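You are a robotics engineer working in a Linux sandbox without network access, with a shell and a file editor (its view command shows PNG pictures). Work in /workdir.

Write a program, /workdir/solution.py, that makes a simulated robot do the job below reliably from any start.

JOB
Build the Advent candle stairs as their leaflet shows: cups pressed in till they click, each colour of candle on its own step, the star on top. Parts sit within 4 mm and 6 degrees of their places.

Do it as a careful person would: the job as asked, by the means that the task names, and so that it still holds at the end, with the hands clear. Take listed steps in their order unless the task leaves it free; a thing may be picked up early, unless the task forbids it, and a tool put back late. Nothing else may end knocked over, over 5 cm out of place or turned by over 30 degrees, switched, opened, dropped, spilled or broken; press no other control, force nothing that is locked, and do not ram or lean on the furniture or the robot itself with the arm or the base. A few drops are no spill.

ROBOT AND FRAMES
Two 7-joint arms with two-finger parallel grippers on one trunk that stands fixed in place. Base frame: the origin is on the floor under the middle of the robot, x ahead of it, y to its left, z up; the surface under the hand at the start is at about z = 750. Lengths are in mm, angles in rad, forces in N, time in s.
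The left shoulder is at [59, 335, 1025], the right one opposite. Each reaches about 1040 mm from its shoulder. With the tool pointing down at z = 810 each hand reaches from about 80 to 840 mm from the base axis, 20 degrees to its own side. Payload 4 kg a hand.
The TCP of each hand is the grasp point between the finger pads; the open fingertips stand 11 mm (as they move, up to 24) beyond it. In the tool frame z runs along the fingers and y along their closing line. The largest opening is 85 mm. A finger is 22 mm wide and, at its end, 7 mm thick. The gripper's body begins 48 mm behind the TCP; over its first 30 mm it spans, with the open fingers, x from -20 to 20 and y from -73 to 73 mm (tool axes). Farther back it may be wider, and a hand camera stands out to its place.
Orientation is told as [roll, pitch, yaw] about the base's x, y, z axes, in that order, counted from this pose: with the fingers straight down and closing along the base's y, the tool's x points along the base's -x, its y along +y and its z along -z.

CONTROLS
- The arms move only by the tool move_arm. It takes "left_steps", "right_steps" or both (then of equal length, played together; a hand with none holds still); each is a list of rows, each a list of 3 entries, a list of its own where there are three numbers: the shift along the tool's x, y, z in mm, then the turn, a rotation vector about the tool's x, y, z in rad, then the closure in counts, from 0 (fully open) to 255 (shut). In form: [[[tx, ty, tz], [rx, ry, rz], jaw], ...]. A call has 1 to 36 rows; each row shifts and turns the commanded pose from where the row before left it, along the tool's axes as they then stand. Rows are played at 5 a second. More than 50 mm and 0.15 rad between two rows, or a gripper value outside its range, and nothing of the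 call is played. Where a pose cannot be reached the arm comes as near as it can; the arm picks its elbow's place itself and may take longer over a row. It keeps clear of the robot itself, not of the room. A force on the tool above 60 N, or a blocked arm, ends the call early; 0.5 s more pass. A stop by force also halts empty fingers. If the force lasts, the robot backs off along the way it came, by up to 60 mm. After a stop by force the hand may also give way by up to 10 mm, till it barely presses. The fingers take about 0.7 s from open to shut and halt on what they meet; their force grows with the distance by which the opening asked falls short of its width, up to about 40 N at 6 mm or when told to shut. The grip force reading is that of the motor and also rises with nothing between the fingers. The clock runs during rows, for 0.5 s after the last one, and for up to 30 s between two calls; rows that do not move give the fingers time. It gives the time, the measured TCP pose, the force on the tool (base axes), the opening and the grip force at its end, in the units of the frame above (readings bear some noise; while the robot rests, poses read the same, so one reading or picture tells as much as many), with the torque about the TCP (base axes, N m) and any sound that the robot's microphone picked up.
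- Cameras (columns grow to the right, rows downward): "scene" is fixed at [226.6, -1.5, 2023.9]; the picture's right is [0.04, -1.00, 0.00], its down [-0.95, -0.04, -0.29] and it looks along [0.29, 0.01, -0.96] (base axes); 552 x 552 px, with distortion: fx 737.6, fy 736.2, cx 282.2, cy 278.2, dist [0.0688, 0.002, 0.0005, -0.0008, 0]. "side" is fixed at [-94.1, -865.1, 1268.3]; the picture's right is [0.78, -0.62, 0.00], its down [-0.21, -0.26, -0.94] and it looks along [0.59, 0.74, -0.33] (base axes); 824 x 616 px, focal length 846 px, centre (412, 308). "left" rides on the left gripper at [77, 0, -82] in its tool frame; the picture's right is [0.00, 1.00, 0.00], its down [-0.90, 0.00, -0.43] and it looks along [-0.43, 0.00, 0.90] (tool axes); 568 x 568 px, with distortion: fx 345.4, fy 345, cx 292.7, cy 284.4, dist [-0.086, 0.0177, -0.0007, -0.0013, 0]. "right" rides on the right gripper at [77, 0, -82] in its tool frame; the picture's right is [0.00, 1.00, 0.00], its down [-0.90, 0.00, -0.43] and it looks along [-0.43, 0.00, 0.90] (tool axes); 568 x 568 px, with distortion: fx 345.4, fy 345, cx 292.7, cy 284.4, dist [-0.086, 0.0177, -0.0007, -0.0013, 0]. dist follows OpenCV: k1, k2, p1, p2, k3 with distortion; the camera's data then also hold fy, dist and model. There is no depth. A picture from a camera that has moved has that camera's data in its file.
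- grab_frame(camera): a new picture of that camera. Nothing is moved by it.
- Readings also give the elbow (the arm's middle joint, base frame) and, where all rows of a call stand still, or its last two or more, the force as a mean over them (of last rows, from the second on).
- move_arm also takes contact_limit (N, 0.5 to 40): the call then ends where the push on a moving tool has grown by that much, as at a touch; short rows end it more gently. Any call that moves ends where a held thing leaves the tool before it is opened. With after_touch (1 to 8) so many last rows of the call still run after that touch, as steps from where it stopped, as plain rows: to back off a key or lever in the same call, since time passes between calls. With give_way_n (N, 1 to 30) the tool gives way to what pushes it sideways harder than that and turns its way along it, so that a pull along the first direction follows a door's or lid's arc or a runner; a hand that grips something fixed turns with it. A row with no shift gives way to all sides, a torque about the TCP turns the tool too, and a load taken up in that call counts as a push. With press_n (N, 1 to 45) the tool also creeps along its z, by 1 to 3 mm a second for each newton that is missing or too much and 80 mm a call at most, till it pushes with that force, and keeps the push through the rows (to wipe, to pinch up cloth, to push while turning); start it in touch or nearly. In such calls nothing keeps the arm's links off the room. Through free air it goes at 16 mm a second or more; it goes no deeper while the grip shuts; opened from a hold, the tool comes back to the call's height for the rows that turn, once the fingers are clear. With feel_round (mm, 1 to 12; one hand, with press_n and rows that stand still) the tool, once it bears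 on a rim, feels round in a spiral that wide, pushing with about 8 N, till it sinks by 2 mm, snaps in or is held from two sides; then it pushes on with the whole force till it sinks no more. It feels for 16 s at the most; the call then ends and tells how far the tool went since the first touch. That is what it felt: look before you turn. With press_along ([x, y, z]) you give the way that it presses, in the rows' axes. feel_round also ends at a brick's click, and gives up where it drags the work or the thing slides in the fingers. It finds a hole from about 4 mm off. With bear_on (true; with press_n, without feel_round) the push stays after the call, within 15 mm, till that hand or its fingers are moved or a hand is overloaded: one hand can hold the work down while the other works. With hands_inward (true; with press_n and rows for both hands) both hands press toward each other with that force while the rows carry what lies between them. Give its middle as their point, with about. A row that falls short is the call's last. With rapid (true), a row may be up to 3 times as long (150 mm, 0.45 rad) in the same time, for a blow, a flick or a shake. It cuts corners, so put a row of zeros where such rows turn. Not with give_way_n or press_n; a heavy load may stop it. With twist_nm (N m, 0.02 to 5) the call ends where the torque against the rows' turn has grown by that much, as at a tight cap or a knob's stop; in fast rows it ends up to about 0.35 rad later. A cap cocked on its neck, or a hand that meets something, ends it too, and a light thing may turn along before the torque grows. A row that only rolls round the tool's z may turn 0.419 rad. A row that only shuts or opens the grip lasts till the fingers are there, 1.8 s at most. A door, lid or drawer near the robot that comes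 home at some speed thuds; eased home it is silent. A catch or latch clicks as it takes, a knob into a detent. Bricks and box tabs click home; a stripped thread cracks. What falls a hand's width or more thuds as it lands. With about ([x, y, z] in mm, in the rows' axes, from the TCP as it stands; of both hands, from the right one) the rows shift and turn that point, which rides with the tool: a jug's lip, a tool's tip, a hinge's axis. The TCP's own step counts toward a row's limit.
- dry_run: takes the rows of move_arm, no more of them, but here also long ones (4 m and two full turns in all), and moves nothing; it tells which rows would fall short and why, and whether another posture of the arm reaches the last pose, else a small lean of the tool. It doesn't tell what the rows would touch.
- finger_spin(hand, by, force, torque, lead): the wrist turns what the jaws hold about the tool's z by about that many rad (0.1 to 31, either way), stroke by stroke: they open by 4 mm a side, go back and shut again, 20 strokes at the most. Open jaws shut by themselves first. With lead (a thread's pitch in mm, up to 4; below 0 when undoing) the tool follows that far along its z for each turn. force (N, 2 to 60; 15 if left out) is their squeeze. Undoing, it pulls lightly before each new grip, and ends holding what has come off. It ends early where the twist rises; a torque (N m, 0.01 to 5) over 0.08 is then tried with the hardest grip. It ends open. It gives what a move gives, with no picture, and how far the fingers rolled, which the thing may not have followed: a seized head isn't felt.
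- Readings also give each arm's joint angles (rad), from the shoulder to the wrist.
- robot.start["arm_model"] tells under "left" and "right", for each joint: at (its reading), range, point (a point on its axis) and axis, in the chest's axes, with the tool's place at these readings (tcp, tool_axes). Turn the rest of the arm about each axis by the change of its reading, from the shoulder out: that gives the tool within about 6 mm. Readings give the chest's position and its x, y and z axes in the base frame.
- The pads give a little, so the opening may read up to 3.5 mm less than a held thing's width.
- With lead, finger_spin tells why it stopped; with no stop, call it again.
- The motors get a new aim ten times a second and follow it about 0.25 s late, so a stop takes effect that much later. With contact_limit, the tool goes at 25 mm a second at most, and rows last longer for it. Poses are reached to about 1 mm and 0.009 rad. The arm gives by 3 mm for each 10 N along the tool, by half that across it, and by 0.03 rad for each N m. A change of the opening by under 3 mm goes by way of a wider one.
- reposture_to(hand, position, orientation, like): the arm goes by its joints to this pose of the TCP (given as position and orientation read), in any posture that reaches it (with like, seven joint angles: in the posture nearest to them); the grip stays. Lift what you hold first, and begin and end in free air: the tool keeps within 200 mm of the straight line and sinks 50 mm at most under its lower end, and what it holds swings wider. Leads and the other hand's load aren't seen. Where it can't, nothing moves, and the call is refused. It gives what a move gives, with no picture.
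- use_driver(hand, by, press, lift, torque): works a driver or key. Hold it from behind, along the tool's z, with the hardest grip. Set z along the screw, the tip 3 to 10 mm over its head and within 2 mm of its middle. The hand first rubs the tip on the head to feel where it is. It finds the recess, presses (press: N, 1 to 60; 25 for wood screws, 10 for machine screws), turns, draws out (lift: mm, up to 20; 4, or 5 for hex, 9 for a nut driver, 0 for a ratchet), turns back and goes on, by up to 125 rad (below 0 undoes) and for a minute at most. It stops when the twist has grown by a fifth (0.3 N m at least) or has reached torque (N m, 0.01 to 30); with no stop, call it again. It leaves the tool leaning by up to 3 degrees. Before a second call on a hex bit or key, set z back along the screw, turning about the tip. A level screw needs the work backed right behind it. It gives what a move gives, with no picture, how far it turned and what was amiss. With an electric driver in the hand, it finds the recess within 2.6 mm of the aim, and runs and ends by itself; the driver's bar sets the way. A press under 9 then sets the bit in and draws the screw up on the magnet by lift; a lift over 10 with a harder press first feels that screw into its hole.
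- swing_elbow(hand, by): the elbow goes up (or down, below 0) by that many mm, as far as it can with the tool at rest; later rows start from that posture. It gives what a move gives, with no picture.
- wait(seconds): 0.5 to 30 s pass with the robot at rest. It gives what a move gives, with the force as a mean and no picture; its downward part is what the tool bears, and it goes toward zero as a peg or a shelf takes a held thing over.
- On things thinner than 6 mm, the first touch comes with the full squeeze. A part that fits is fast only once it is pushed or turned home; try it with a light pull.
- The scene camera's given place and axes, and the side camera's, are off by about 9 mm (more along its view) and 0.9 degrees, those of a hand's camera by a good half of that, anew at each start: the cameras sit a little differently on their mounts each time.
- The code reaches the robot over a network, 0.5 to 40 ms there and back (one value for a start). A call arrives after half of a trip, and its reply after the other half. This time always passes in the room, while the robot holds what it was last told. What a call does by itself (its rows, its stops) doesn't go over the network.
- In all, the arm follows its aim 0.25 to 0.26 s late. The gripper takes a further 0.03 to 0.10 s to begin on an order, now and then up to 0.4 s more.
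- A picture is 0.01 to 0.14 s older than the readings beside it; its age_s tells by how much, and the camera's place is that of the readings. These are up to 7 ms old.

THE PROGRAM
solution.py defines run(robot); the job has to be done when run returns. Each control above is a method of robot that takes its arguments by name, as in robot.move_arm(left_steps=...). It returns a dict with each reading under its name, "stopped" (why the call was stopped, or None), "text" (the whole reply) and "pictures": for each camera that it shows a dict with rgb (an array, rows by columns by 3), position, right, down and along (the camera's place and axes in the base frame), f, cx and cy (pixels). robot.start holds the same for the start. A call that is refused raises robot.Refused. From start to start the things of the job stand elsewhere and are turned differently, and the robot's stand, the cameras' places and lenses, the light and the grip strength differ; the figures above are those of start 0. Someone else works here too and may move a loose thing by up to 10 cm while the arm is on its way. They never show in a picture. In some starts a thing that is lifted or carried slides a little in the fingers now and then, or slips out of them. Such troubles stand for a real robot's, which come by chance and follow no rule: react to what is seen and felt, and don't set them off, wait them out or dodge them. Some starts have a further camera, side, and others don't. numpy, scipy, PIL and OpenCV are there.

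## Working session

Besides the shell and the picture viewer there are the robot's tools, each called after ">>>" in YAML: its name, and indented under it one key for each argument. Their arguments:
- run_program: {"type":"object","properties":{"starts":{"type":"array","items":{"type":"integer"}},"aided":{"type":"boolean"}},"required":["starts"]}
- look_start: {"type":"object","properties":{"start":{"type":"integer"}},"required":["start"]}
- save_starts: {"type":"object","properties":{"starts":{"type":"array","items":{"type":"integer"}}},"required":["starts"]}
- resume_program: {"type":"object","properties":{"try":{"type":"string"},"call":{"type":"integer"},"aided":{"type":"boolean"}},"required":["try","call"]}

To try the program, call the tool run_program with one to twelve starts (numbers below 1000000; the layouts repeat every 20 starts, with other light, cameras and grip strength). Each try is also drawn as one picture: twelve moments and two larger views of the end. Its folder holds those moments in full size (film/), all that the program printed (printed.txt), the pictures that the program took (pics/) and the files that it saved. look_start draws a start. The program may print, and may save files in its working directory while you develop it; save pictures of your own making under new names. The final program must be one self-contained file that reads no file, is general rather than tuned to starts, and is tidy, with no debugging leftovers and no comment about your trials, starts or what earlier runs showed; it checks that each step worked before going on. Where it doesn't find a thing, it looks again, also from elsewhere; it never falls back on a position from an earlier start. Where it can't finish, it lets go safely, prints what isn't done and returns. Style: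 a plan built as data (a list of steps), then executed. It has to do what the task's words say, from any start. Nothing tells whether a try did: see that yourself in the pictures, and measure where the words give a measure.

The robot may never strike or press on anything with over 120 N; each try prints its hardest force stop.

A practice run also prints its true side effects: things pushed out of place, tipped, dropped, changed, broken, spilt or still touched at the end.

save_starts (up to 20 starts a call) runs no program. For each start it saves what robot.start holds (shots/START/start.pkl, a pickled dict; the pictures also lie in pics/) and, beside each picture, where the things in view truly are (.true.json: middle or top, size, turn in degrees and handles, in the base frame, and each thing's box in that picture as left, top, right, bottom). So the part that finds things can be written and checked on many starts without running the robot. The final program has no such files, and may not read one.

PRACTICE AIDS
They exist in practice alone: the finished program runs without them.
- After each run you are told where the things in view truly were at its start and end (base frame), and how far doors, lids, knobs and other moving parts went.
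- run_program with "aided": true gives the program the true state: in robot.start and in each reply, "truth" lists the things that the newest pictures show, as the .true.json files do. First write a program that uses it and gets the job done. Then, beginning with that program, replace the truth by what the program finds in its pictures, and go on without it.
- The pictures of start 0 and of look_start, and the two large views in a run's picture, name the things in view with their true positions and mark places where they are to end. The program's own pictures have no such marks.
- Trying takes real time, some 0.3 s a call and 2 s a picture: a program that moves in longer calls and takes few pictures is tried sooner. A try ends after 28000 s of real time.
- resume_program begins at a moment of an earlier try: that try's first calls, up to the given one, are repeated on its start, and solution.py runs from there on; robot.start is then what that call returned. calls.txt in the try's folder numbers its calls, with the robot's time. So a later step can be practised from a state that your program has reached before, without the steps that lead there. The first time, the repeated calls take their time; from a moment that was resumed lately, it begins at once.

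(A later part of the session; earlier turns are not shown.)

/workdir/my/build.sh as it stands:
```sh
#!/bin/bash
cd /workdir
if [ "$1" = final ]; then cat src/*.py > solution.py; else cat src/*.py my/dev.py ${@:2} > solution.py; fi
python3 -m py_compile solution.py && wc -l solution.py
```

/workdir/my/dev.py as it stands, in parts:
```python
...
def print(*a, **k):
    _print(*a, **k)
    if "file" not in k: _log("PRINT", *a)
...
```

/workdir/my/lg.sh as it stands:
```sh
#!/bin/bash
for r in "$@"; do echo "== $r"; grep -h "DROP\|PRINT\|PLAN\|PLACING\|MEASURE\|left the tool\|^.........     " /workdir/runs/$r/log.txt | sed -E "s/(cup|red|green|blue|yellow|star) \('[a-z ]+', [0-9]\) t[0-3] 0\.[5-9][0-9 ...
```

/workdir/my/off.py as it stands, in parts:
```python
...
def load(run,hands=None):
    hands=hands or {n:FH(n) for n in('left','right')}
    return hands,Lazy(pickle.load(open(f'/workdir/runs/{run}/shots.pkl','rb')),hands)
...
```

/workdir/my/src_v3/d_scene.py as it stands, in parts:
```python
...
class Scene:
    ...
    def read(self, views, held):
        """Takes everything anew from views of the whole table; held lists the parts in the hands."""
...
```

View /workdir/runs/023_start166/film.png

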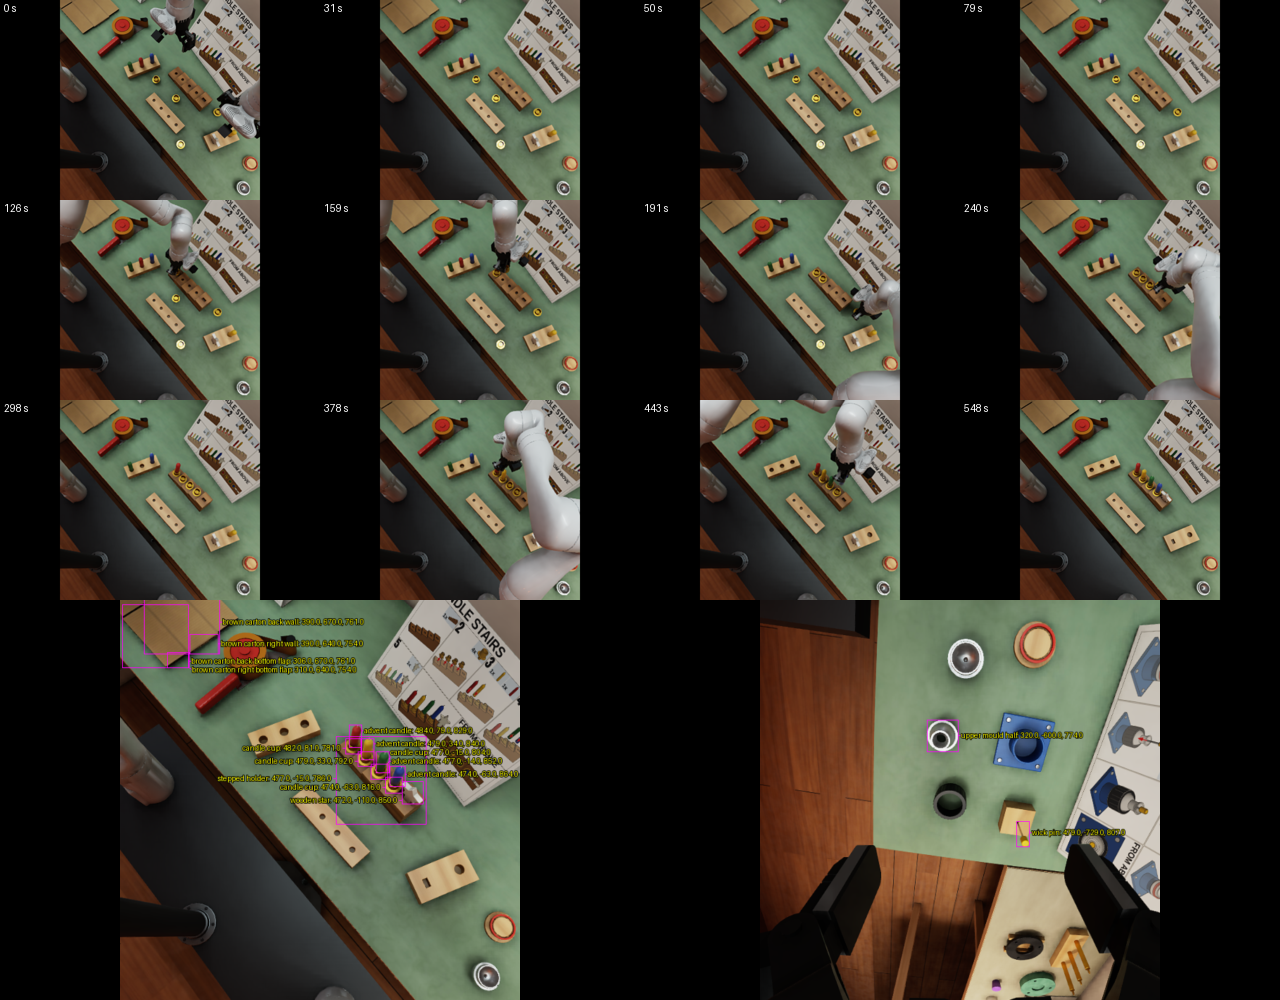

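```bash
cd /workdir; ls runs/023_start166/pics | grep png | tr '\n' ' '; echo; cat runs/023_start166/pics/086_left.json | head -c 700; echo; cat > my/pv.py <<'E'
import sys,json,glob,numpy as np,cv2
# usage: run x,y,z half first last n : nearest program pictures of a point (given camera poses)
run,xyz,half,a,b,n=sys.argv[1:7]; c=np.array([float(q) for q in xyz.split(',')]); half=int(half); L=[]
for f in sorted(glob.glob(f'/workdir/runs/{run}/pics/*_*.json')):
    k=int(f.split('/')[-1][:3])
    if 'true' in f or 'scene' in f or 'side' in f or not int(a)<=k<=int(b): continue
    d=json.load(open(f)); R=np.array([d['right'],d['down'],d['along']]); q=R@(c-np.array(d['position']))
    if q[2]<30: continue
    p=np.array([d['cx'],d['cy']])+d['f']*q[:2]/q[2]
    if (p>30).all() and (p<540).all(): L.append((np.linalg.norm(q),f,p))
L=sorted(sorted(L,key=lambda l:l[0])[:int(n)],key=lambda l:l[1]); ims=[]
for r,f,p in L:
    im=cv2.copyMakeBorder(cv2.imread(f[:-4]+'png'),400,400,400,400,0); h=int(half*345/r); x,y=(p+400).astype(int)
    im=cv2.resize((255*(im[y-h:y+h,x-h:x+h]/255)**.75).astype(np.uint8),(380,380),interpolation=cv2.INTER_CUBIC)
    cv2.putText(im,f.split('/')[-1][:-5],(3,14),0,.5,(0,255,255),1); ims.append(im)
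while len(ims)%4: ims.append(np.zeros_like(ims[0]))
cv2.imwrite('/workdir/my/t.png',np.vstack([np.hstack(ims[i:i+4]) for i in range(0,len(ims),4)]))
E
python3 my/pv.py 023_start166 482,81,785 45 80 260 12
```

```text
000_left.png 000_right.png 000_scene.png 000_side.png 013_left.png 017_left.png 020_left.png 026_right.png 030_right.png 033_right.png 040_left.png 044_left.png 047_left.png 053_right.png 057_right.png 060_right.png 068_left.png 072_left.png 082_left.png 086_left.png 095_left.png 100_left.png 104_left.png 111_left.png 114_left.png 123_left.png 130_right.png 134_right.png 144_right.png 147_right.png 156_right.png 161_right.png 164_right.png 171_right.png 174_right.png 181_right.png 187_left.png 191_left.png 197_left.png 200_left.png 210_left.png 220_left.png 223_left.png 226_left.png 232_right.png 235_right.png 238_right.png 245_right.png 248_right.png 256_right.png 259_right.png 267_right.png 274_left.png 277_left.png 284_left.png 287_left.png 294_left.png 299_left.png 302_left.png 312_left.png 315_left.png 323_left.png 330_right.png 333_right.png 339_right.png 342_left.png 345_left.png 352_right.png 355_right.png 361_right.png 371_left.png 374_left.png 377_left.png 382_right.png 385_right.png 388_right.png 
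{"position": [495.6, 7.3, 900.7], "right": [-0.9785, -0.2064, 0.0019], "down": [-0.1863, 0.8868, 0.4231], "along": [-0.0889, 0.4136, -0.9061], "f": 345.4, "cx": 292.7, "cy": 284.4, "fy": 345.0, "dist": [-0.086, 0.0177, -0.0007, -0.0013, 0], "model": "radial", "age_s": 0.029}
```

View /workdir/my/t.png

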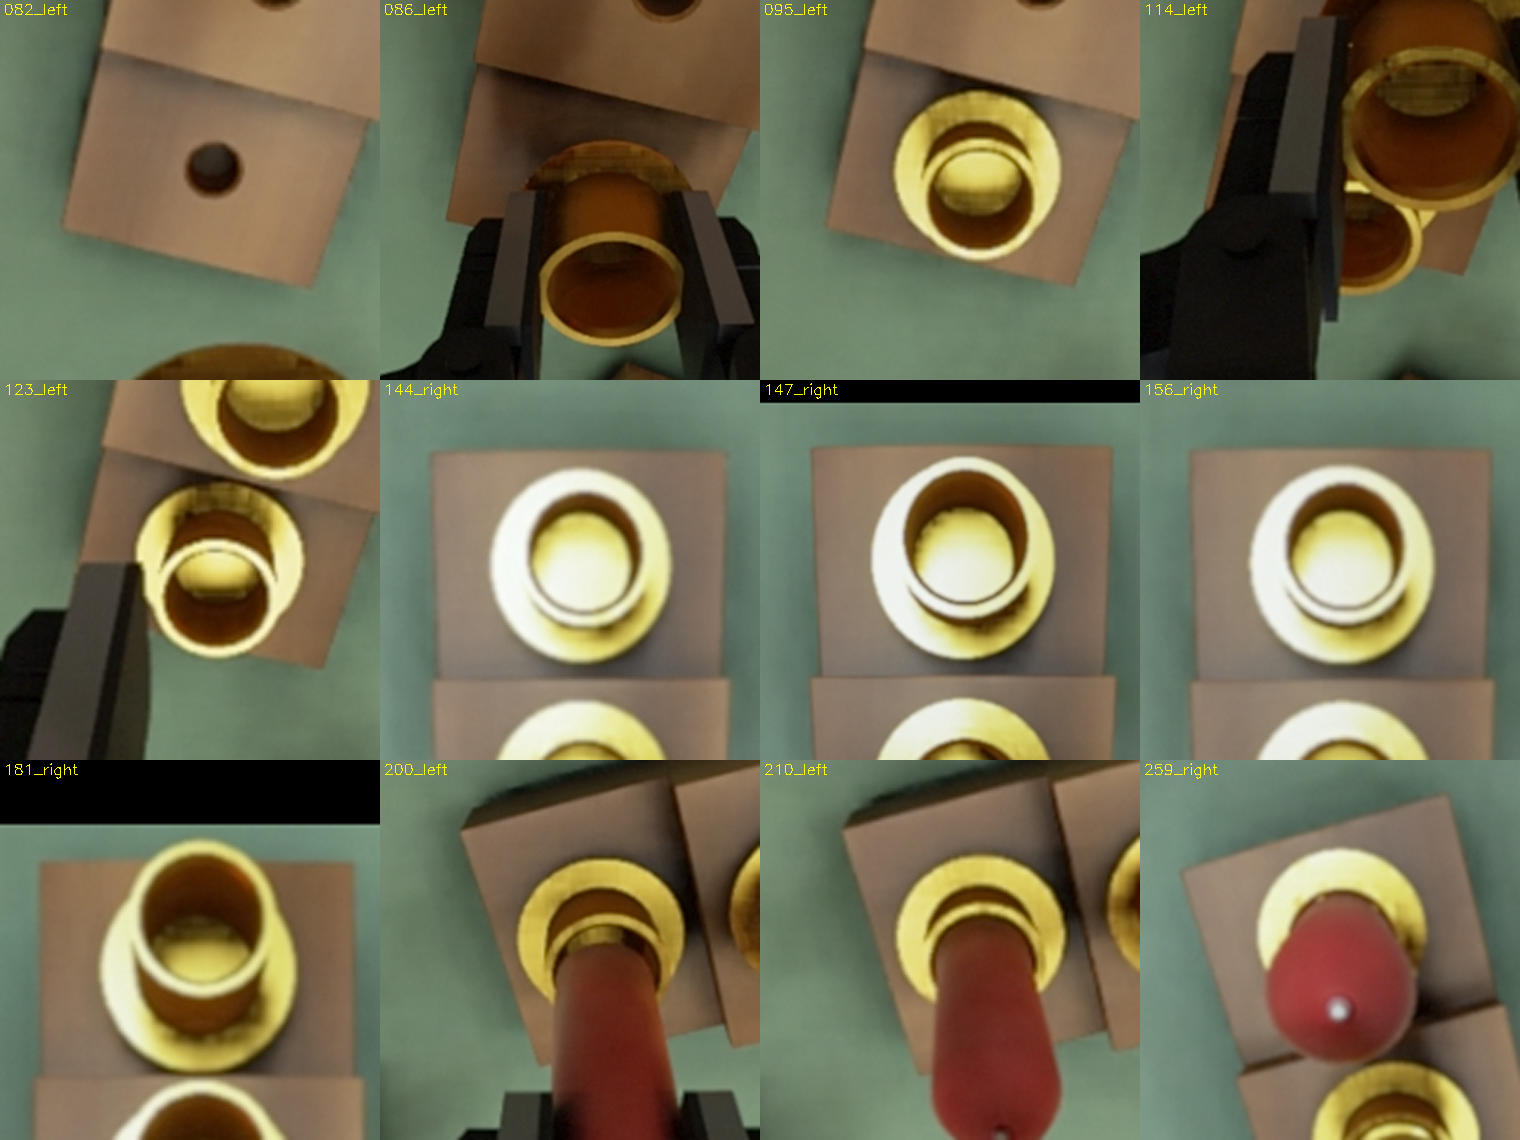

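```bash
cd /workdir; sed -n 135,200p runs/023_start166/calls.txt | awk '{printf "%s:%s:%s ", $1,$2,substr($4,1,4)}'; echo; cat > solution.py <<'E'
def run(robot):
    print(robot.start["text"][:900])
    for cam in ("scene", "left"):
        r = robot.grab_frame(camera=cam)
        for t in r.get("truth", []):
            if t["name"] in ("candle cup", "advent candle", "stepped holder"):
                print(cam, {k: v for k, v in t.items() if k not in ("box", "size", "handles")})
E
```

```text
135:225.0:move 136:225.0:grab 137:225.1:dry_ 138:230.2:move 139:230.2:grab 140:231.2:move 141:233.0:move 142:233.0:dry_ 143:235.7:move 144:240.0:move 145:240.0:grab 146:240.3:dry_ 147:243.7:move 148:243.7:grab 149:244.8:move 150:246.7:move 151:249.6:move 152:251.2:move 153:253.3:move 154:253.3:grab 155:255.4:dry_ 156:259.5:move 157:259.5:dry_ 158:259.5:dry_ 159:263.9:move 160:263.9:grab 161:264.0:dry_ 162:267.5:move 163:267.5:grab 164:268.5:move 165:270.2:move 166:270.3:dry_ 167:273.0:move 168:275.1:move 169:275.1:grab 170:275.4:dry_ 171:279.3:move 172:279.3:grab 173:280.5:move 174:281.4:move 175:282.3:move 176:283.2:move 177:285.3:move 178:289.0:move 179:290.5:move 180:292.6:move 181:292.6:grab 182:293.5:move 183:293.5:dry_ 184:297.8:move 185:299.2:repo 186:299.9:move 187:301.3:repo 188:301.3:dry_ 189:304.2:move 190:304.3:grab 191:304.3:dry_ 192:306.8:move 193:306.8:grab 194:306.8:dry_ 195:309.4:move 196:309.4:grab 197:309.4:dry_ 198:313.1:move 199:313.1:dry_ 200:316.0:move 
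```

>>> resume_program:
  try: "023_start166"
  call: 76
  aided: true

```text
start 166: the program ran to its end; ended at 135 s after 2 calls; force stops 0; side effects: cs cup1 is still touched; picture: runs/024_start166/film.png
truly, at the start (base frame, mm): stepped holder middle [477.0, -14.0, 786.0], turned -93.0 degrees; advent candle middle [380.0, 221.0, 808.0], turned 72.0 degrees; advent candle middle [458.0, -296.0, 808.0], turned 71.0 degrees; advent candle middle [328.0, 238.0, 808.0], turned 72.0 degrees; advent candle middle [433.0, 204.0, 808.0], turned 72.0 degrees; wooden star middle [382.0, -270.0, 808.0], turned -109.0 degrees; candle cup middle [267.0, -186.0, 768.0], turned -91.0 degrees; candle cup middle [388.0, 124.0, 768.0], turned 142.0 degrees; candle cup middle [396.0, -13.0, 768.0], turned 99.0 degrees; candle cup middle [496.0, -190.0, 768.0], turned -175.0 degrees; star block middle [420.0, -283.0, 765.0], turned -109.0 degrees; candle block middle [380.0, 221.0, 765.0], turned -108.0 degrees; candle stairs leaflet middle [713.0, -13.0, 883.0], turned -100.0 degrees; cup block middle [310.0, -30.0, 761.0], turned -90.0 degrees; mould seal middle [440.0, -440.0, 770.0], turned 90.0 degrees; seal rest middle [440.0, -440.0, 761.0], turned 90.0 degrees
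truly, at the end (base frame, mm): stepped holder middle [477.0, -15.0, 786.0], turned -93.0 degrees; advent candle middle [380.0, 221.0, 808.0], turned 72.0 degrees; advent candle middle [458.0, -296.0, 808.0], turned 71.0 degrees; advent candle middle [328.0, 238.0, 808.0], turned 72.0 degrees; advent candle middle [433.0, 204.0, 808.0], turned 72.0 degrees; wooden star middle [382.0, -270.0, 808.0], turned -109.0 degrees; candle cup middle [267.0, -186.0, 768.0], turned -91.0 degrees; candle cup middle [482.0, 81.0, 781.0], turned 144.0 degrees; candle cup middle [396.0, -13.0, 768.0], turned 99.0 degrees; candle cup middle [496.0, -190.0, 768.0], turned -175.0 degrees; candle block middle [380.0, 221.0, 765.0], turned -108.0 degrees; cup block middle [310.0, -30.0, 761.0], turned -90.0 degrees; candle stairs leaflet middle [713.0, -13.0, 883.0], turned -100.0 degrees; wick pin middle [479.0, -729.0, 807.0], turned 90.0 degrees; upper mould half middle [320.0, -600.0, 774.0], turned 90.0 degrees; lower mould half middle [340.0, -480.0, 770.0], turned 90.0 degrees
truly, parts that move: brown carton back wall turns from 90 (shut) to 0 (open) degrees: 178 at the start, 178 to 178 on the way, 178 at the end; brown carton right wall turns from 90 (shut) to 0 (open) degrees: 2 at the start, 2 to 2 on the way, 2 at the end; brown carton right bottom flap turns from 90 (shut) to 0 (open) degrees: -0 at the start, -0 to -0 on the way, -0 at the end; brown carton back bottom flap turns from 90 (shut) to 0 (open) degrees: 0 at the start, 0 to 0 on the way, 0 at the end
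[-0.801, 0.208, -0.099, 1.445, 0.021, 1.491, 2.445]
right_elbow: [113.9, -395.8, 1437.9]
left joints allow a turn about the tool's z of: [3.142, -4.712]
chest position: [0.0, -0.0, 1024.7]
chest axes: [[1.0, 0.0, 0.0], [0.0, 1.0, 0.0], [0.0, 0.0, 1.0]]
heard: snap
stopped in row 13 (left hand): the force on the tool changed by as much as was asked; the commanded pose now 
scene {'name': 'stepped holder', 'centre': [477.0, -15.0, 786.0], 'yaw': -93.0, 'tilt': 0, 'foot_top_z': [750.0, 822.0]}
scene {'name': 'advent candle', 'centre': [380.0, 221.0, 808.0], 'yaw': 72.0, 'tilt': 0, 'foot_top_z': [758.0, 858.0]}
scene {'name': 'advent candle', 'centre': [458.0, -296.0, 808.0], 'yaw': 71.0, 'tilt': 0, 'foot_top_z': [758.0, 858.0]}
scene {'name': 'advent candle', 'centre': [328.0, 238.0, 808.0], 'yaw': 72.0, 'tilt': 0, 'foot_top_z': [758.0, 858.0]}
scene {'name': 'advent candle', 'centre': [433.0, 204.0, 808.0], 'yaw': 72.0, 'tilt': 0, 'foot_top_z': [758.0, 858.0]}
scene {'name': 'candle cup', 'centre': [267.0, -186.0, 768.0], 'yaw': -91.0, 'tilt': 0, 'foot_top_z': [750.0, 786.0]}
scene {'name': 'candle cup', 'centre': [482.0, 81.0, 781.0], 'yaw': 144.0, 'tilt': 3, 'foot_top_z': [761.0, 800.0]}
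scene {'name': 'candle cup', 'centre': [396.0, -13.0, 768.0], 'yaw': 99.0, 'tilt': 0, 'foot_top_z': [750.0, 786.0]}
scene {'name': 'candle cup', 'centre': [496.0, -190.0, 768.0], 'yaw': -175.0, 'tilt': 0, 'foot_top_z': [750.0, 786.0]}
left {'name': 'stepped holder', 'centre': [477.0, -15.0, 786.0], 'yaw': -93.0, 'tilt': 0, 'foot_top_z': [750.0, 822.0]}
left {'name': 'advent candle', 'centre': [380.0, 221.0, 808.0], 'yaw': 72.0, 'tilt': 0, 'foot_top_z': [758.0, 858.0]}
left {'name': 'advent candle', 'centre': [458.0, -296.0, 808.0], 'yaw': 71.0, 'tilt': 0, 'foot_top_z': [758.0, 858.0]}
left {'name': 'advent candle', 'centre': [328.0, 238.0, 808.0], 'yaw': 72.0, 'tilt': 0, 'foot_top_z': [758.0, 858.0]}
left {'name': 'advent candle', 'centre': [433.0, 204.0, 808.0], 'yaw': 72.0, 'tilt': 0, 'foot_top_z': [758.0, 858.0]}
left {'name': 'candle cup', 'centre': [267.0, -186.0, 768.0], 'yaw': -91.0, 'tilt': 0, 'foot_top_z': [750.0, 786.0]}
left {'name': 'candle cup', 'centre': [482.0, 81.0, 781.0], 'yaw': 144.0, 'tilt': 3, 'foot_top_z': [761.0, 800.0]}
left {'name': 'candle cup', 'centre': [396.0, -13.0, 768.0], 'yaw': 99.0, 'tilt': 0, 'foot_top_z': [750.0, 786.0]}
left {'name': 'candle cup', 'centre': [496.0, -190.0, 768.0], 'yaw': -175.0, 'tilt': 0, 'foot_top_z': [750.0, 786.0]}
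```

>>> resume_program:
  try: "023_start166"
  call: 350
  aided: true

```text
start 166: the program ran to its end; ended at 542 s after 2 calls; force stops 0; side effects: none; picture: runs/025_start166/film.png
truly, at the start (base frame, mm): stepped holder middle [477.0, -14.0, 786.0], turned -93.0 degrees; advent candle middle [380.0, 221.0, 808.0], turned 72.0 degrees; advent candle middle [458.0, -296.0, 808.0], turned 71.0 degrees; advent candle middle [328.0, 238.0, 808.0], turned 72.0 degrees; advent candle middle [433.0, 204.0, 808.0], turned 72.0 degrees; wooden star middle [382.0, -270.0, 808.0], turned -109.0 degrees; candle cup middle [267.0, -186.0, 768.0], turned -91.0 degrees; candle cup middle [388.0, 124.0, 768.0], turned 142.0 degrees; candle cup middle [396.0, -13.0, 768.0], turned 99.0 degrees; candle cup middle [496.0, -190.0, 768.0], turned -175.0 degrees; star block middle [420.0, -283.0, 765.0], turned -109.0 degrees; candle block middle [380.0, 221.0, 765.0], turned -108.0 degrees; candle stairs leaflet middle [713.0, -13.0, 883.0], turned -100.0 degrees; cup block middle [310.0, -30.0, 761.0], turned -90.0 degrees; mould seal middle [440.0, -440.0, 770.0], turned 90.0 degrees; seal rest middle [440.0, -440.0, 761.0], turned 90.0 degrees
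truly, at the end (base frame, mm): stepped holder middle [475.0, -15.0, 786.0], turned -93.0 degrees; advent candle middle [425.0, 83.0, 781.0], turned 97.0 degrees; advent candle middle [477.0, 33.0, 840.0], turned 72.0 degrees; advent candle middle [475.0, -15.0, 852.0], turned 89.0 degrees; advent candle middle [472.0, -63.0, 864.0], turned 72.0 degrees; wooden star middle [470.0, -111.0, 850.0], turned -93.0 degrees; candle cup middle [472.0, -63.0, 816.0], turned 176.0 degrees; candle cup middle [480.0, 80.0, 781.0], turned 143.0 degrees; candle cup middle [477.0, 33.0, 792.0], turned 59.0 degrees; candle cup middle [475.0, -15.0, 804.0], turned -177.0 degrees; wick pin middle [479.0, -729.0, 807.0], turned 90.0 degrees; upper mould half middle [320.0, -600.0, 774.0], turned 90.0 degrees; brown carton back wall middle [390.0, 670.0, 761.0], turned to 178.0 degrees (shut 90.0, open 0.0); brown carton right wall middle [390.0, 640.0, 754.0], turned to 2.0 degrees (shut 90.0, open 0.0); brown carton back bottom flap middle [306.0, 670.0, 761.0], turned to 0.0 degrees (shut 90.0, open 0.0); brown carton right bottom flap middle [310.0, 640.0, 754.0], turned to -0.0 degrees (shut 90.0, open 0.0)
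truly, parts that move: brown carton back wall turns from 90 (shut) to 0 (open) degrees: 178 at the start, 178 to 178 on the way, 178 at the end; brown carton right wall turns from 90 (shut) to 0 (open) degrees: 2 at the start, 2 to 2 on the way, 2 at the end; brown carton back bottom flap turns from 90 (shut) to 0 (open) degrees: 0 at the start, 0 to 0 on the way, 0 at the end; brown carton right bottom flap turns from 90 (shut) to 0 (open) degrees: -0 at the start, -0 to -0 on the way, -0 at the end
 force: [-0.23, -0.47, 0.06]
right_torque: [0.01, 0.01, 0.02]
right_gripper_width: 85.1
right_finger_force: 0.1
right_joint angles: [-1.211, 0.262, -0.658, 1.435, 0.155, 1.499, 2.3]
right_elbow: [91.7, -433.1, 1432.9]
right joints allow a turn about the tool's z of: [5.585, -1.571]
chest position: [0.0, -0.0, 1024.7]
chest axes: [[1.0, 0.0, 0.0], [0.0, 1.0, 0.0], [0.0, 0.0, 1.0]]
scene {'name': 'stepped holder', 'centre': [475.0, -15.0, 786.0], 'yaw': -93.0, 'tilt': 0, 'foot_top_z': [750.0, 822.0]}
scene {'name': 'advent candle', 'centre': [425.0, 83.0, 781.0], 'yaw': 97.0, 'tilt': 124, 'foot_top_z': [741.0, 820.0]}
scene {'name': 'advent candle', 'centre': [477.0, 33.0, 840.0], 'yaw': 72.0, 'tilt': 1, 'foot_top_z': [790.0, 890.0]}
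scene {'name': 'advent candle', 'centre': [475.0, -15.0, 852.0], 'yaw': 89.0, 'tilt': 0, 'foot_top_z': [802.0, 902.0]}
scene {'name': 'advent candle', 'centre': [472.0, -63.0, 864.0], 'yaw': 72.0, 'tilt': 0, 'foot_top_z': [814.0, 914.0]}
scene {'name': 'candle cup', 'centre': [472.0, -63.0, 816.0], 'yaw': 176.0, 'tilt': 0, 'foot_top_z': [798.0, 834.0]}
scene {'name': 'candle cup', 'centre': [480.0, 80.0, 781.0], 'yaw': 143.0, 'tilt': 2, 'foot_top_z': [762.0, 800.0]}
scene {'name': 'candle cup', 'centre': [477.0, 33.0, 792.0], 'yaw': 59.0, 'tilt': 1, 'foot_top_z': [774.0, 810.0]}
scene {'name': 'candle cup', 'centre': [475.0, -15.0, 804.0], 'yaw': -177.0, 'tilt': 0, 'foot_top_z': [786.0, 822.0]}
left {'name': 'stepped holder', 'centre': [475.0, -15.0, 786.0], 'yaw': -93.0, 'tilt': 0, 'foot_top_z': [750.0, 822.0]}
left {'name': 'advent candle', 'centre': [425.0, 83.0, 781.0], 'yaw': 97.0, 'tilt': 124, 'foot_top_z': [741.0, 820.0]}
left {'name': 'advent candle', 'centre': [477.0, 33.0, 840.0], 'yaw': 72.0, 'tilt': 1, 'foot_top_z': [790.0, 890.0]}
left {'name': 'advent candle', 'centre': [475.0, -15.0, 852.0], 'yaw': 89.0, 'tilt': 0, 'foot_top_z': [802.0, 902.0]}
left {'name': 'advent candle', 'centre': [472.0, -63.0, 864.0], 'yaw': 72.0, 'tilt': 0, 'foot_top_z': [814.0, 914.0]}
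left {'name': 'candle cup', 'centre': [472.0, -63.0, 816.0], 'yaw': 176.0, 'tilt': 0, 'foot_top_z': [798.0, 834.0]}
left {'name': 'candle cup', 'centre': [480.0, 80.0, 781.0], 'yaw': 143.0, 'tilt': 2, 'foot_top_z': [762.0, 800.0]}
left {'name': 'candle cup', 'centre': [477.0, 33.0, 792.0], 'yaw': 59.0, 'tilt': 1, 'foot_top_z': [774.0, 810.0]}
left {'name': 'candle cup', 'centre': [475.0, -15.0, 804.0], 'yaw': -177.0, 'tilt': 0, 'foot_top_z': [786.0, 822.0]}
```

```bash
cd /workdir; ls runs/025_start166/film; sed -n 168,183p runs/025_start166/calls.txt | tr '\n' ';'; echo; my/build.sh dev
```

```text
00_132s.png
01_151s.png
02_178s.png
03_201s.png
04_225s.png
05_268s.png
06_299s.png
07_356s.png
08_396s.png
09_444s.png
10_529s.png
11_542s.png
168 275.1 s move_arm;169 275.1 s grab_frame;170 275.4 s dry_run;171 279.3 s move_arm;172 279.3 s grab_frame;173 280.5 s move_arm;174 281.4 s move_arm;175 282.3 s move_arm;176 283.3 s move_arm;177 284.9 s move_arm;178 286.3 s move_arm;179 287.9 s move_arm;180 290.0 s move_arm;181 290.0 s grab_frame;182 290.9 s move_arm;183 290.9 s dry_run;
2023 solution.py
```

View /workdir/runs/025_start166/film.png

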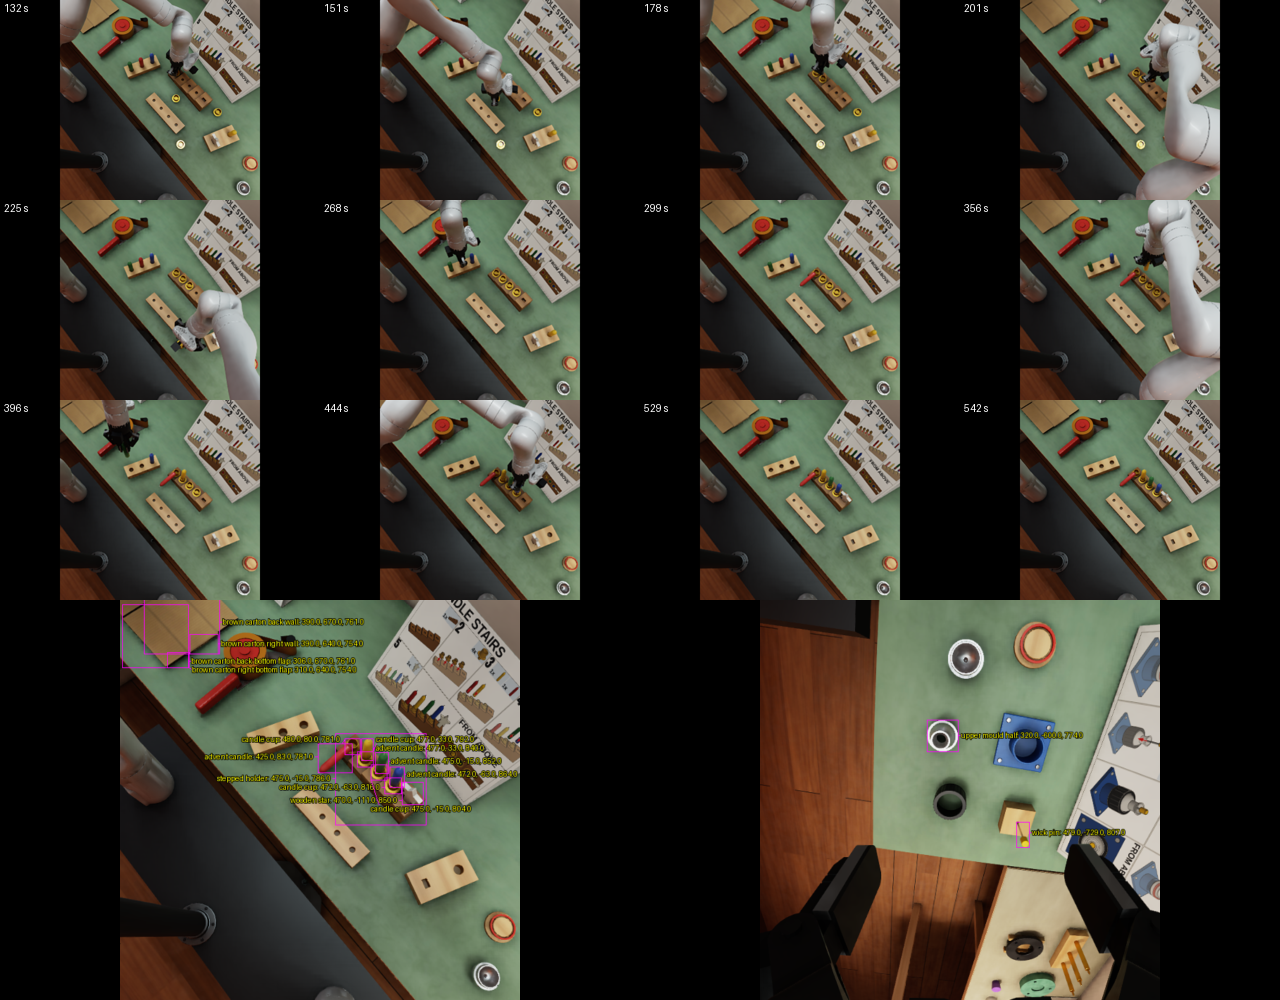

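>>> run_program:
  starts: [166,168]
  aided: true

```text
start 166: the program ran to its end; ended at 512 s after 321 calls; force stops 0; side effects: none; picture: runs/026_start166/film.png
truly, at the start (base frame, mm): stepped holder middle [477.0, -14.0, 786.0], turned -93.0 degrees; advent candle middle [380.0, 221.0, 808.0], turned 72.0 degrees; advent candle middle [458.0, -296.0, 808.0], turned 71.0 degrees; advent candle middle [328.0, 238.0, 808.0], turned 72.0 degrees; advent candle middle [433.0, 204.0, 808.0], turned 72.0 degrees; wooden star middle [382.0, -270.0, 808.0], turned -109.0 degrees; candle cup middle [267.0, -186.0, 768.0], turned -91.0 degrees; candle cup middle [388.0, 124.0, 768.0], turned 142.0 degrees; candle cup middle [396.0, -13.0, 768.0], turned 99.0 degrees; candle cup middle [496.0, -190.0, 768.0], turned -175.0 degrees; star block middle [420.0, -283.0, 765.0], turned -109.0 degrees; candle block middle [380.0, 221.0, 765.0], turned -108.0 degrees; candle stairs leaflet middle [713.0, -13.0, 883.0], turned -100.0 degrees; cup block middle [310.0, -30.0, 761.0], turned -90.0 degrees; mould seal middle [440.0, -440.0, 770.0], turned 90.0 degrees; seal rest middle [440.0, -440.0, 761.0], turned 90.0 degrees
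truly, at the end (base frame, mm): stepped holder middle [477.0, -15.0, 786.0], turned -93.0 degrees; advent candle middle [482.0, 82.0, 828.0], turned 72.0 degrees; advent candle middle [480.0, 34.0, 840.0], turned 72.0 degrees; advent candle middle [477.0, -14.0, 852.0], turned 87.0 degrees; advent candle middle [474.0, -63.0, 864.0], turned 72.0 degrees; wooden star middle [471.0, -111.0, 850.0], turned -93.0 degrees; candle cup middle [474.0, -62.0, 816.0], turned 175.0 degrees; candle cup middle [482.0, 81.0, 780.0], turned 136.0 degrees; candle cup middle [479.0, 33.0, 792.0], turned 64.0 degrees; candle cup middle [477.0, -14.0, 804.0], turned -178.0 degrees; wick pin middle [479.0, -729.0, 807.0], turned 90.0 degrees; upper mould half middle [320.0, -600.0, 774.0], turned 90.0 degrees; brown carton back wall middle [390.0, 670.0, 761.0], turned to 178.0 degrees (shut 90.0, open 0.0); brown carton right wall middle [390.0, 640.0, 754.0], turned to 2.0 degrees (shut 90.0, open 0.0); lower mould half middle [340.0, -480.0, 770.0], turned 90.0 degrees; brown carton right bottom flap middle [310.0, 640.0, 754.0], turned to -0.0 degrees (shut 90.0, open 0.0)
truly, parts that move: brown carton back wall turns from 90 (shut) to 0 (open) degrees: 178 at the start, 178 to 178 on the way, 178 at the end; brown carton right wall turns from 90 (shut) to 0 (open) degrees: 2 at the start, 2 to 2 on the way, 2 at the end; brown carton right bottom flap turns from 90 (shut) to 0 (open) degrees: -0 at the start, -0 to -0 on the way, -0 at the end; brown carton back bottom flap turns from 90 (shut) to 0 (open) degrees: 0 at the start, 0 to 0 on the way, 0 at the end
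The candle stairs are built.

start 168: the program ran to its end; ended at 806 s after 464 calls; force stops 0; side effects: none; picture: runs/026_start168/film.png
truly, at the start (base frame, mm): stepped holder middle [603.0, 45.0, 786.0], turned -71.0 degrees; advent candle middle [614.0, 310.0, 808.0], turned 69.0 degrees; advent candle middle [593.0, -162.0, 808.0], turned 99.0 degrees; advent candle middle [563.0, 330.0, 808.0], turned 69.0 degrees; advent candle middle [665.0, 290.0, 808.0], turned 69.0 degrees; wooden star middle [514.0, -175.0, 808.0], turned -81.0 degrees; candle cup middle [438.0, 315.0, 768.0], turned 109.0 degrees; candle cup middle [490.0, 82.0, 768.0], turned 44.0 degrees; candle cup middle [447.0, 216.0, 768.0], turned -172.0 degrees; candle cup middle [386.0, 247.0, 768.0], turned 177.0 degrees; red tape gun middle [509.0, 537.0, 779.0], turned 5.0 degrees; candle block middle [614.0, 310.0, 765.0], turned -111.0 degrees; star block middle [553.0, -169.0, 765.0], turned -81.0 degrees; cup block middle [410.0, 70.0, 761.0], turned -90.0 degrees; mould seal middle [540.0, -340.0, 770.0], turned 90.0 degrees; seal rest middle [540.0, -340.0, 761.0], turned 90.0 degrees
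truly, at the end (base frame, mm): stepped holder middle [602.0, 45.0, 786.0], turned -71.0 degrees; advent candle middle [571.0, 136.0, 828.0], turned 64.0 degrees; advent candle middle [586.0, 90.0, 840.0], turned 109.0 degrees; advent candle middle [602.0, 45.0, 852.0], turned 64.0 degrees; advent candle middle [618.0, -1.0, 864.0], turned 64.0 degrees; wooden star middle [634.0, -45.0, 850.0], turned -71.0 degrees; candle cup middle [570.0, 136.0, 780.0], turned 110.0 degrees; candle cup middle [618.0, 0.0, 816.0], turned -86.0 degrees; candle cup middle [602.0, 45.0, 804.0], turned -167.0 degrees; candle cup middle [586.0, 90.0, 792.0], turned -176.0 degrees; wick pin middle [579.0, -629.0, 807.0], turned 90.0 degrees; upper mould half middle [420.0, -500.0, 774.0], turned 90.0 degrees; red tape gun middle [509.0, 537.0, 779.0], turned 5.0 degrees; brown carton right bottom flap middle [410.0, 740.0, 754.0], turned to -0.0 degrees (shut 90.0, open 0.0); brown carton back bottom flap middle [406.0, 770.0, 761.0], turned to 0.0 degrees (shut 90.0, open 0.0); pin block middle [580.0, -630.0, 767.0], turned -90.0 degrees
truly, parts that move: brown carton right bottom flap turns from 90 (shut) to 0 (open) degrees: -0 at the start, -0 to -0 on the way, -0 at the end; brown carton back bottom flap turns from 90 (shut) to 0 (open) degrees: 0 at the start, 0 to 0 on the way, 0 at the end; brown carton right wall turns from 90 (shut) to 0 (open) degrees: 2 at the start, 2 to 2 on the way, 2 at the end; brown carton back wall turns from 90 (shut) to 0 (open) degrees: 178 at the start, 178 to 178 on the way, 178 at the end
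cup on step 4: the cup has slipped out of the left hand
cup on step 4: the cup has slipped out of the left hand
The candle stairs are built.
```

```bash
cd /workdir; cp my/final_v3.py solution.py; sed -n 1,48p runs/026_start166/log.txt | cut -c1-210
```

```text
[  76.6] CAL [array([-5.6 ,  0.24,  8.27]), array([-2.38,  3.82,  7.41])] cpu 7.5
[  76.6] READ 6 views to #11 cpu 16.8 leaflets 2 {'holder': ([477.0, -15.0], 0.77), 'star block': ([420.0, -284.0], 0.73), 'candle block': ([380.0, 220.0], 0.83), 'cup block': ([310.0, -31.0], 0.86)}
[  76.6]      yellow ('star block', 0) t1 0.69; star ('star block', 0) t1 0.62; blue ('candle block', 0) t1 0.72; red ('candle block', 1) t1 0.71; green ('candle block', 2) t0 0.68; cup [388. 123. 768.] t0 0.62
[  76.6] PLAN cup at [387.67 123.3  768.  ] tilt 0 -> ('holder', 'cup', 0) left cost 7.6 w26/44 h25 lean 0 yaw 1.57->1.52 cpu 2.9
[ 102.0]   again #12 cup d[ 0.03 -0.42  0.  ] ev 0.64 err [-0.3  -1.11  0.  ] tilt 0.0/0 cpu 0.1
[ 107.2]    feel 5.0 stop=False left [ 0.6  -3.61 -2.09] F[0.1, 0.4, -0.4] w43.4 
[ 107.2]   again #13 cup d[-0.    0.87  0.  ] ev 0.58 err [-0.3  -0.24  0.  ] tilt 0.0/0 cpu 0.1
[ 109.2]    settle [-0.32  0.48  0.31]
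[ 110.9]    fingers 0.4 25.6 39.1
[ 115.8]   load #14 d[ 0.06  0.4  -0.4 ] r[ 0.12 -0.61  0.  ] sup 0.57 err [-0.33 -0.28  0.3 ] tilt 0.9/0 | seat d[-0.35 -0.25  0.  ] sup 0.80 cpu 0.2
[ 120.8]    feel 5.0 stop=False left [-0.13  0.24 -0.3 ] F[-0.4, -0.2, -0.2] w25.6 bottom [481.41  80.44 780.31]
[ 120.8]   load #15 d[0. 0. 0.] r[0. 0. 0.] sup 0.43 err [-0.5  -0.49  0.31] tilt 0.4/1 | seat d[ 0.02 -0.04  0.  ] sup 0.72 cpu 0.2
[ 124.8]    settle [ 0.08 -0.9   0.6 ]
[ 126.7]    feel 4.0 stop=True left [-0.1  0.2 -7.5] F[0.5, 0.5, -2.7] w25.6 bottom [481.52  81.51 769.5 ]
[ 126.7]    move_arm ['heard: snap']
[ 129.8]    feel 16.0 stop=True left [  0.2   1.3 -17.6] F[0.6, 1.1, 0.5] w25.4 bottom [481.32  80.21 762.8 ]
[ 131.3]    fingers 36 36.4 0.0
[ 133.9]   again #16 cup d[-0.34 -0.47  0.04] ev 0.59 err [-0.82 -0.47 -0.96] tilt 0.6/2 cpu 0.2
[ 133.9] PLAN cup at [395.69 -13.14 768.  ] tilt 0 -> ('holder', 'cup', 1) left cost 8.4 w26/44 h27 lean 7 yaw 2.36->1.78 cpu 3.8
[ 140.9]   again #17 cup d[-0.45 -0.46  0.  ] ev 0.65 err [-0.75 -0.6   0.  ] tilt 0.0/0 cpu 0.1
[ 146.2]    feel 5.0 stop=False left [-0.08 -1.28 -0.35] F[-1.1, -0.8, 0.1] w43.9 
[ 146.2]   again #18 cup d[0.01 0.62 0.  ] ev 0.60 err [-0.74  0.02  0.  ] tilt 0.0/0 cpu 0.1
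[ 149.2]    settle [ 0.29  0.03 -0.44]
[ 150.9]    fingers 0.4 25.6 38.6
[ 156.1]   load #19 d[ 0.06  0.57 -0.55] r[ 0.13 -0.08  0.  ] sup 0.59 err [-0.6  -0.37  0.55] tilt 0.3/0 | seat d[-0.09  0.35  0.  ] sup 0.77 cpu 0.2
[ 160.7]    feel 5.0 stop=False left [ 1.03  0.28 -0.35] F[-0.1, -0.1, -0.9] w25.6 bottom [477.67  32.85 792.35]
[ 160.7]   load #20 d[0. 0. 0.] r[0. 0. 0.] sup 0.51 err [-0.36 -0.18  0.35] tilt 0.2/0 | seat d[ 0.05 -0.33  0.  ] sup 0.69 cpu 0.3
[ 162.8]    settle [-0.35  0.04  0.43]
[ 165.0]    feel 4.0 stop=True left [ 0.2  -0.8  -6.47] F[1.0, -0.3, -3.0] w25.6 bottom [478.81  33.49 780.47]
[ 165.0]    move_arm ['heard: snap']
[ 168.1]    feel 16.0 stop=True left [  0.     0.2  -17.07] F[-0.6, 0.1, 1.1] w25.6 bottom [478.89  33.31 774.26]
[ 169.6]    fingers 36 35.3 0.1
[ 171.9]   again #21 cup d[0.33 0.18 0.03] ev 0.64 err [-0.89 -0.25  0.03] tilt 0.6/0 cpu 0.2
[ 179.3] PLAN cup at [ 495.36 -189.88  768.  ] tilt 0 -> ('holder', 'cup', 2) right cost 8.2 w26/44 h27 lean 7 yaw -1.57->-1.62 cpu 3.0
[ 183.0]   again #22 cup d[0.14 0.33 0.  ] ev 0.52 err [-0.5   0.45  0.  ] tilt 0.0/0 cpu 0.1
[ 188.3]    feel 5.0 stop=False left [-0.8   0.14  0.05] F[0.0, 0.4, 0.2] w43.3 
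[ 188.3]   again #23 cup d[ 0.6  -1.03  0.  ] ev 0.51 err [ 0.1  -0.58  0.  ] tilt 0.0/0 cpu 0.1
[ 190.2]    settle [-0.15  0.31 -0.25]
[ 191.9]    fingers 0.4 26.1 38.6
[ 196.8]   load #24 d[ 0.11  0.06 -0.25] r[ 0.07 -0.37  0.  ] sup 0.49 err [ 0.11 -0.3   0.27] tilt 0.4/0 | seat d[0.09 0.43 0.  ] sup 0.73 cpu 0.2
[ 201.0]    feel 5.0 stop=False left [-1.18  1.35  0.22] F[-0.5, -0.1, -0.2] w26.1 bottom [477.39 -16.05 803.78]
[ 201.0]   load #25 d[0. 0. 0.] r[0. 0. 0.] sup 0.45 err [ 0.5  -1.05  0.78] tilt 0.4/1 | seat d[ 0.26 -0.44  0.  ] sup 0.55 cpu 1.6
[ 203.5]    settle [-0.13  0.5  -0.59]
[ 205.3]    feel 4.0 stop=True left [-0.3  -0.4  -8.49] F[-0.3, 0.1, -0.5] w26.1 bottom [477.   -15.4  794.47]
[ 205.3]    move_arm ['heard: snap']
[ 208.4]    feel 16.0 stop=True left [ -0.1    0.   -16.67] F[-0.1, -0.2, 0.4] w26.1 bottom [477.1  -15.31 785.88]
[ 210.0]    fingers 36 36.1 0.0
[ 212.3]   again #26 cup d[-0.18  0.24  0.02] ev 0.58 err [-0.35 -0.74  0.02] tilt 0.6/0 cpu 0.2
```

```bash
cd /workdir; my/lg.sh 026_start168 | head -30; cat > my/t.py <<'E'
import glob,re,numpy as np
# cup tilt (truth) after release in the holder, against the sideways force of the push
rows=[]
for f in sorted(glob.glob('/workdir/runs/*/log.txt')):
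    L=open(f).read().split('\n'); plan=''
    for i,l in enumerate(L):
        if 'PLAN cup' in l: plan=l
        if 'heard: snap' in l:
            m=re.search(r'feel ([\d.]+) stop=(\w+) left \[(.*?)\] F\[(.*?)\]',L[i+1]) if i+1<len(L) else None
            ag=next((x for x in L[i+1:i+6] if 'again' in x and 'tilt' in x),None)
            if m and ag:
                F=[float(x) for x in m[4].split(',')]; t=re.search(r'tilt ([\d.]+)/(\d+)',ag)
                ln=re.search(r'lean (-?\d+)',plan)
                rows.append((f.split('/')[-2],float(m[1]),np.hypot(*F[:2]),F[2],float(t[1]),int(t[2]),ln and int(ln[1])))
print(len(rows)); import collections
print(collections.Counter(r[5] for r in rows))
for r in rows:
    if r[5]>=2: print(r)
for t in range(4):
    a=np.array([r[2:5] for r in rows if r[5]==t])
    if len(a): print(t,len(a),a.mean(0).round(1))
E
python3 my/t.py
```

```text
== 026_start168
[243] SLIP
[278] cup [496 86 766] t47 0.62
[278] PLAN cup at [496 85 766] tilt 47 -> H3 left cost 12 w26/44 h29 lean 22
[319] SLIP
[357] cup [467 63 768] t180 0.58
[357] PLAN cup at [466 63 768 ] tilt 180 -> [420 276 773] left cost 36 w38/54 h15 lean 150
[451] cup [408 264 768] t107 0.58
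[451] PLAN cup at [408 264 767] tilt 107 -> H3 right cost 21 w26/44 h31 lean -53
[744] MEASURE #82 d[0 -0 -0] r[-0 0 -0] sup 0 err [0 -0 -1] tilt 7.9/7
[744] PLACING H4
[805] cup ('holder', 3) t0 0.49; 
[805] PRINT The candle stairs are built.
303
Counter({0: 195, 1: 74, 2: 29, 3: 5})
('007_start32', 16.0, np.float64(0.8246211251235321), 0.2, 0.1, 3, -7)
('007_start33', 16.0, np.float64(1.0816653826391969), 1.1, 0.7, 2, 7)
('008_start27', 28.0, np.float64(2.5495097567963922), 1.1, 0.5, 2, 7)
('008_start29', 28.0, np.float64(1.5620499351813308), 1.3, 0.4, 2, -7)
('010_start42', 16.0, np.float64(1.118033988749895), 0.4, 0.4, 2, 7)
('010_start54', 16.0, np.float64(1.979898987322333), -0.1, 0.3, 2, 0)
('011_start49', 16.0, np.float64(1.2806248474865698), -0.9, 0.9, 2, 0)
('011_start57', 16.0, np.float64(0.9486832980505138), -0.5, 0.4, 2, 7)
('011_start57', 16.0, np.float64(1.4142135623730951), 0.8, 0.2, 2, 0)
('011_start61', 16.0, np.float64(1.4422205101855956), 0.0, 0.4, 2, 7)
('011_start61', 16.0, np.float64(1.5652475842498528), 0.3, 0.1, 3, 7)
('012_start68', 16.0, np.float64(1.104536101718726), 0.6, 0.4, 2, -15)
('014_start64', 16.0, np.float64(0.7615773105863908), -0.3, 0.8, 2, -15)
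('014_start81', 16.0, np.float64(1.3038404810405297), -0.7, 0.4, 3, 7)
('014_start85', 16.0, np.float64(0.7071067811865475), -0.8, 0.5, 2, 7)
('014_start89', 16.0, np.float64(0.5), -1.3, 0.3, 3, -7)
('014_start89', 16.0, np.float64(3.2649655434629015), 0.7, 0.7, 2, 15)
('015_start74', 16.0, np.float64(3.4234485537247377), 0.0, 1.0, 2, -53)
('015_start83', 16.0, np.float64(0.6324555320336759), 0.3, 0.6, 2, 7)
('015_start83', 16.0, np.float64(0.4), -0.5, 0.3, 2, 0)
('015_start85', 16.0, np.float64(1.063014581273465), 0.2, 0.4, 2, 0)
('015_start85', 16.0, np.float64(0.3605551275463989), 0.1, 0.1, 2, 7)
('016_start69', 16.0, np.float64(0.894427190999916), -0.7, 0.2, 3, -7)
('016_start71', 16.0, np.float64(1.5811388300841898), 0.6, 0.4, 2, -30)
('016_start77', 16.0, np.float64(0.5099019513592785), -0.1, 0.4, 2, -45)
('019_start84', 16.0, np.float64(1.019803902718557), 0.2, 0.4, 2, 0)
('019_start88', 16.0, np.float64(1.8027756377319948), -0.7, 0.2, 2, 0)
('019_start90', 16.0, np.float64(1.3), -0.2, 0.2, 2, 15)
('019_start91', 16.0, np.float64(1.3453624047073711), -0.8, 0.4, 2, 0)
('019_start93', 16.0, np.float64(2.4020824298928627), -0.2, 0.4, 2, 7)
('020_start97', 16.0, np.float64(1.252996408614167), 0.7, 0.4, 2, 0)
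('021_start74', 16.0, np.float64(1.3453624047073711), -1.0, 0.2, 2, 0)
('021_start74', 28.0, np.float64(1.6763054614240211), 0.7, 0.5, 2, 0)
('026_start166', 16.0, np.float64(1.252996408614167), 0.5, 0.6, 2, 0)
0 195 [1.  0.1 0.4]
1 74 [1.1 0.2 0.5]
2 29 [1.4 0.1 0.5]
3 5 [ 1.  -0.4  0.2]
```

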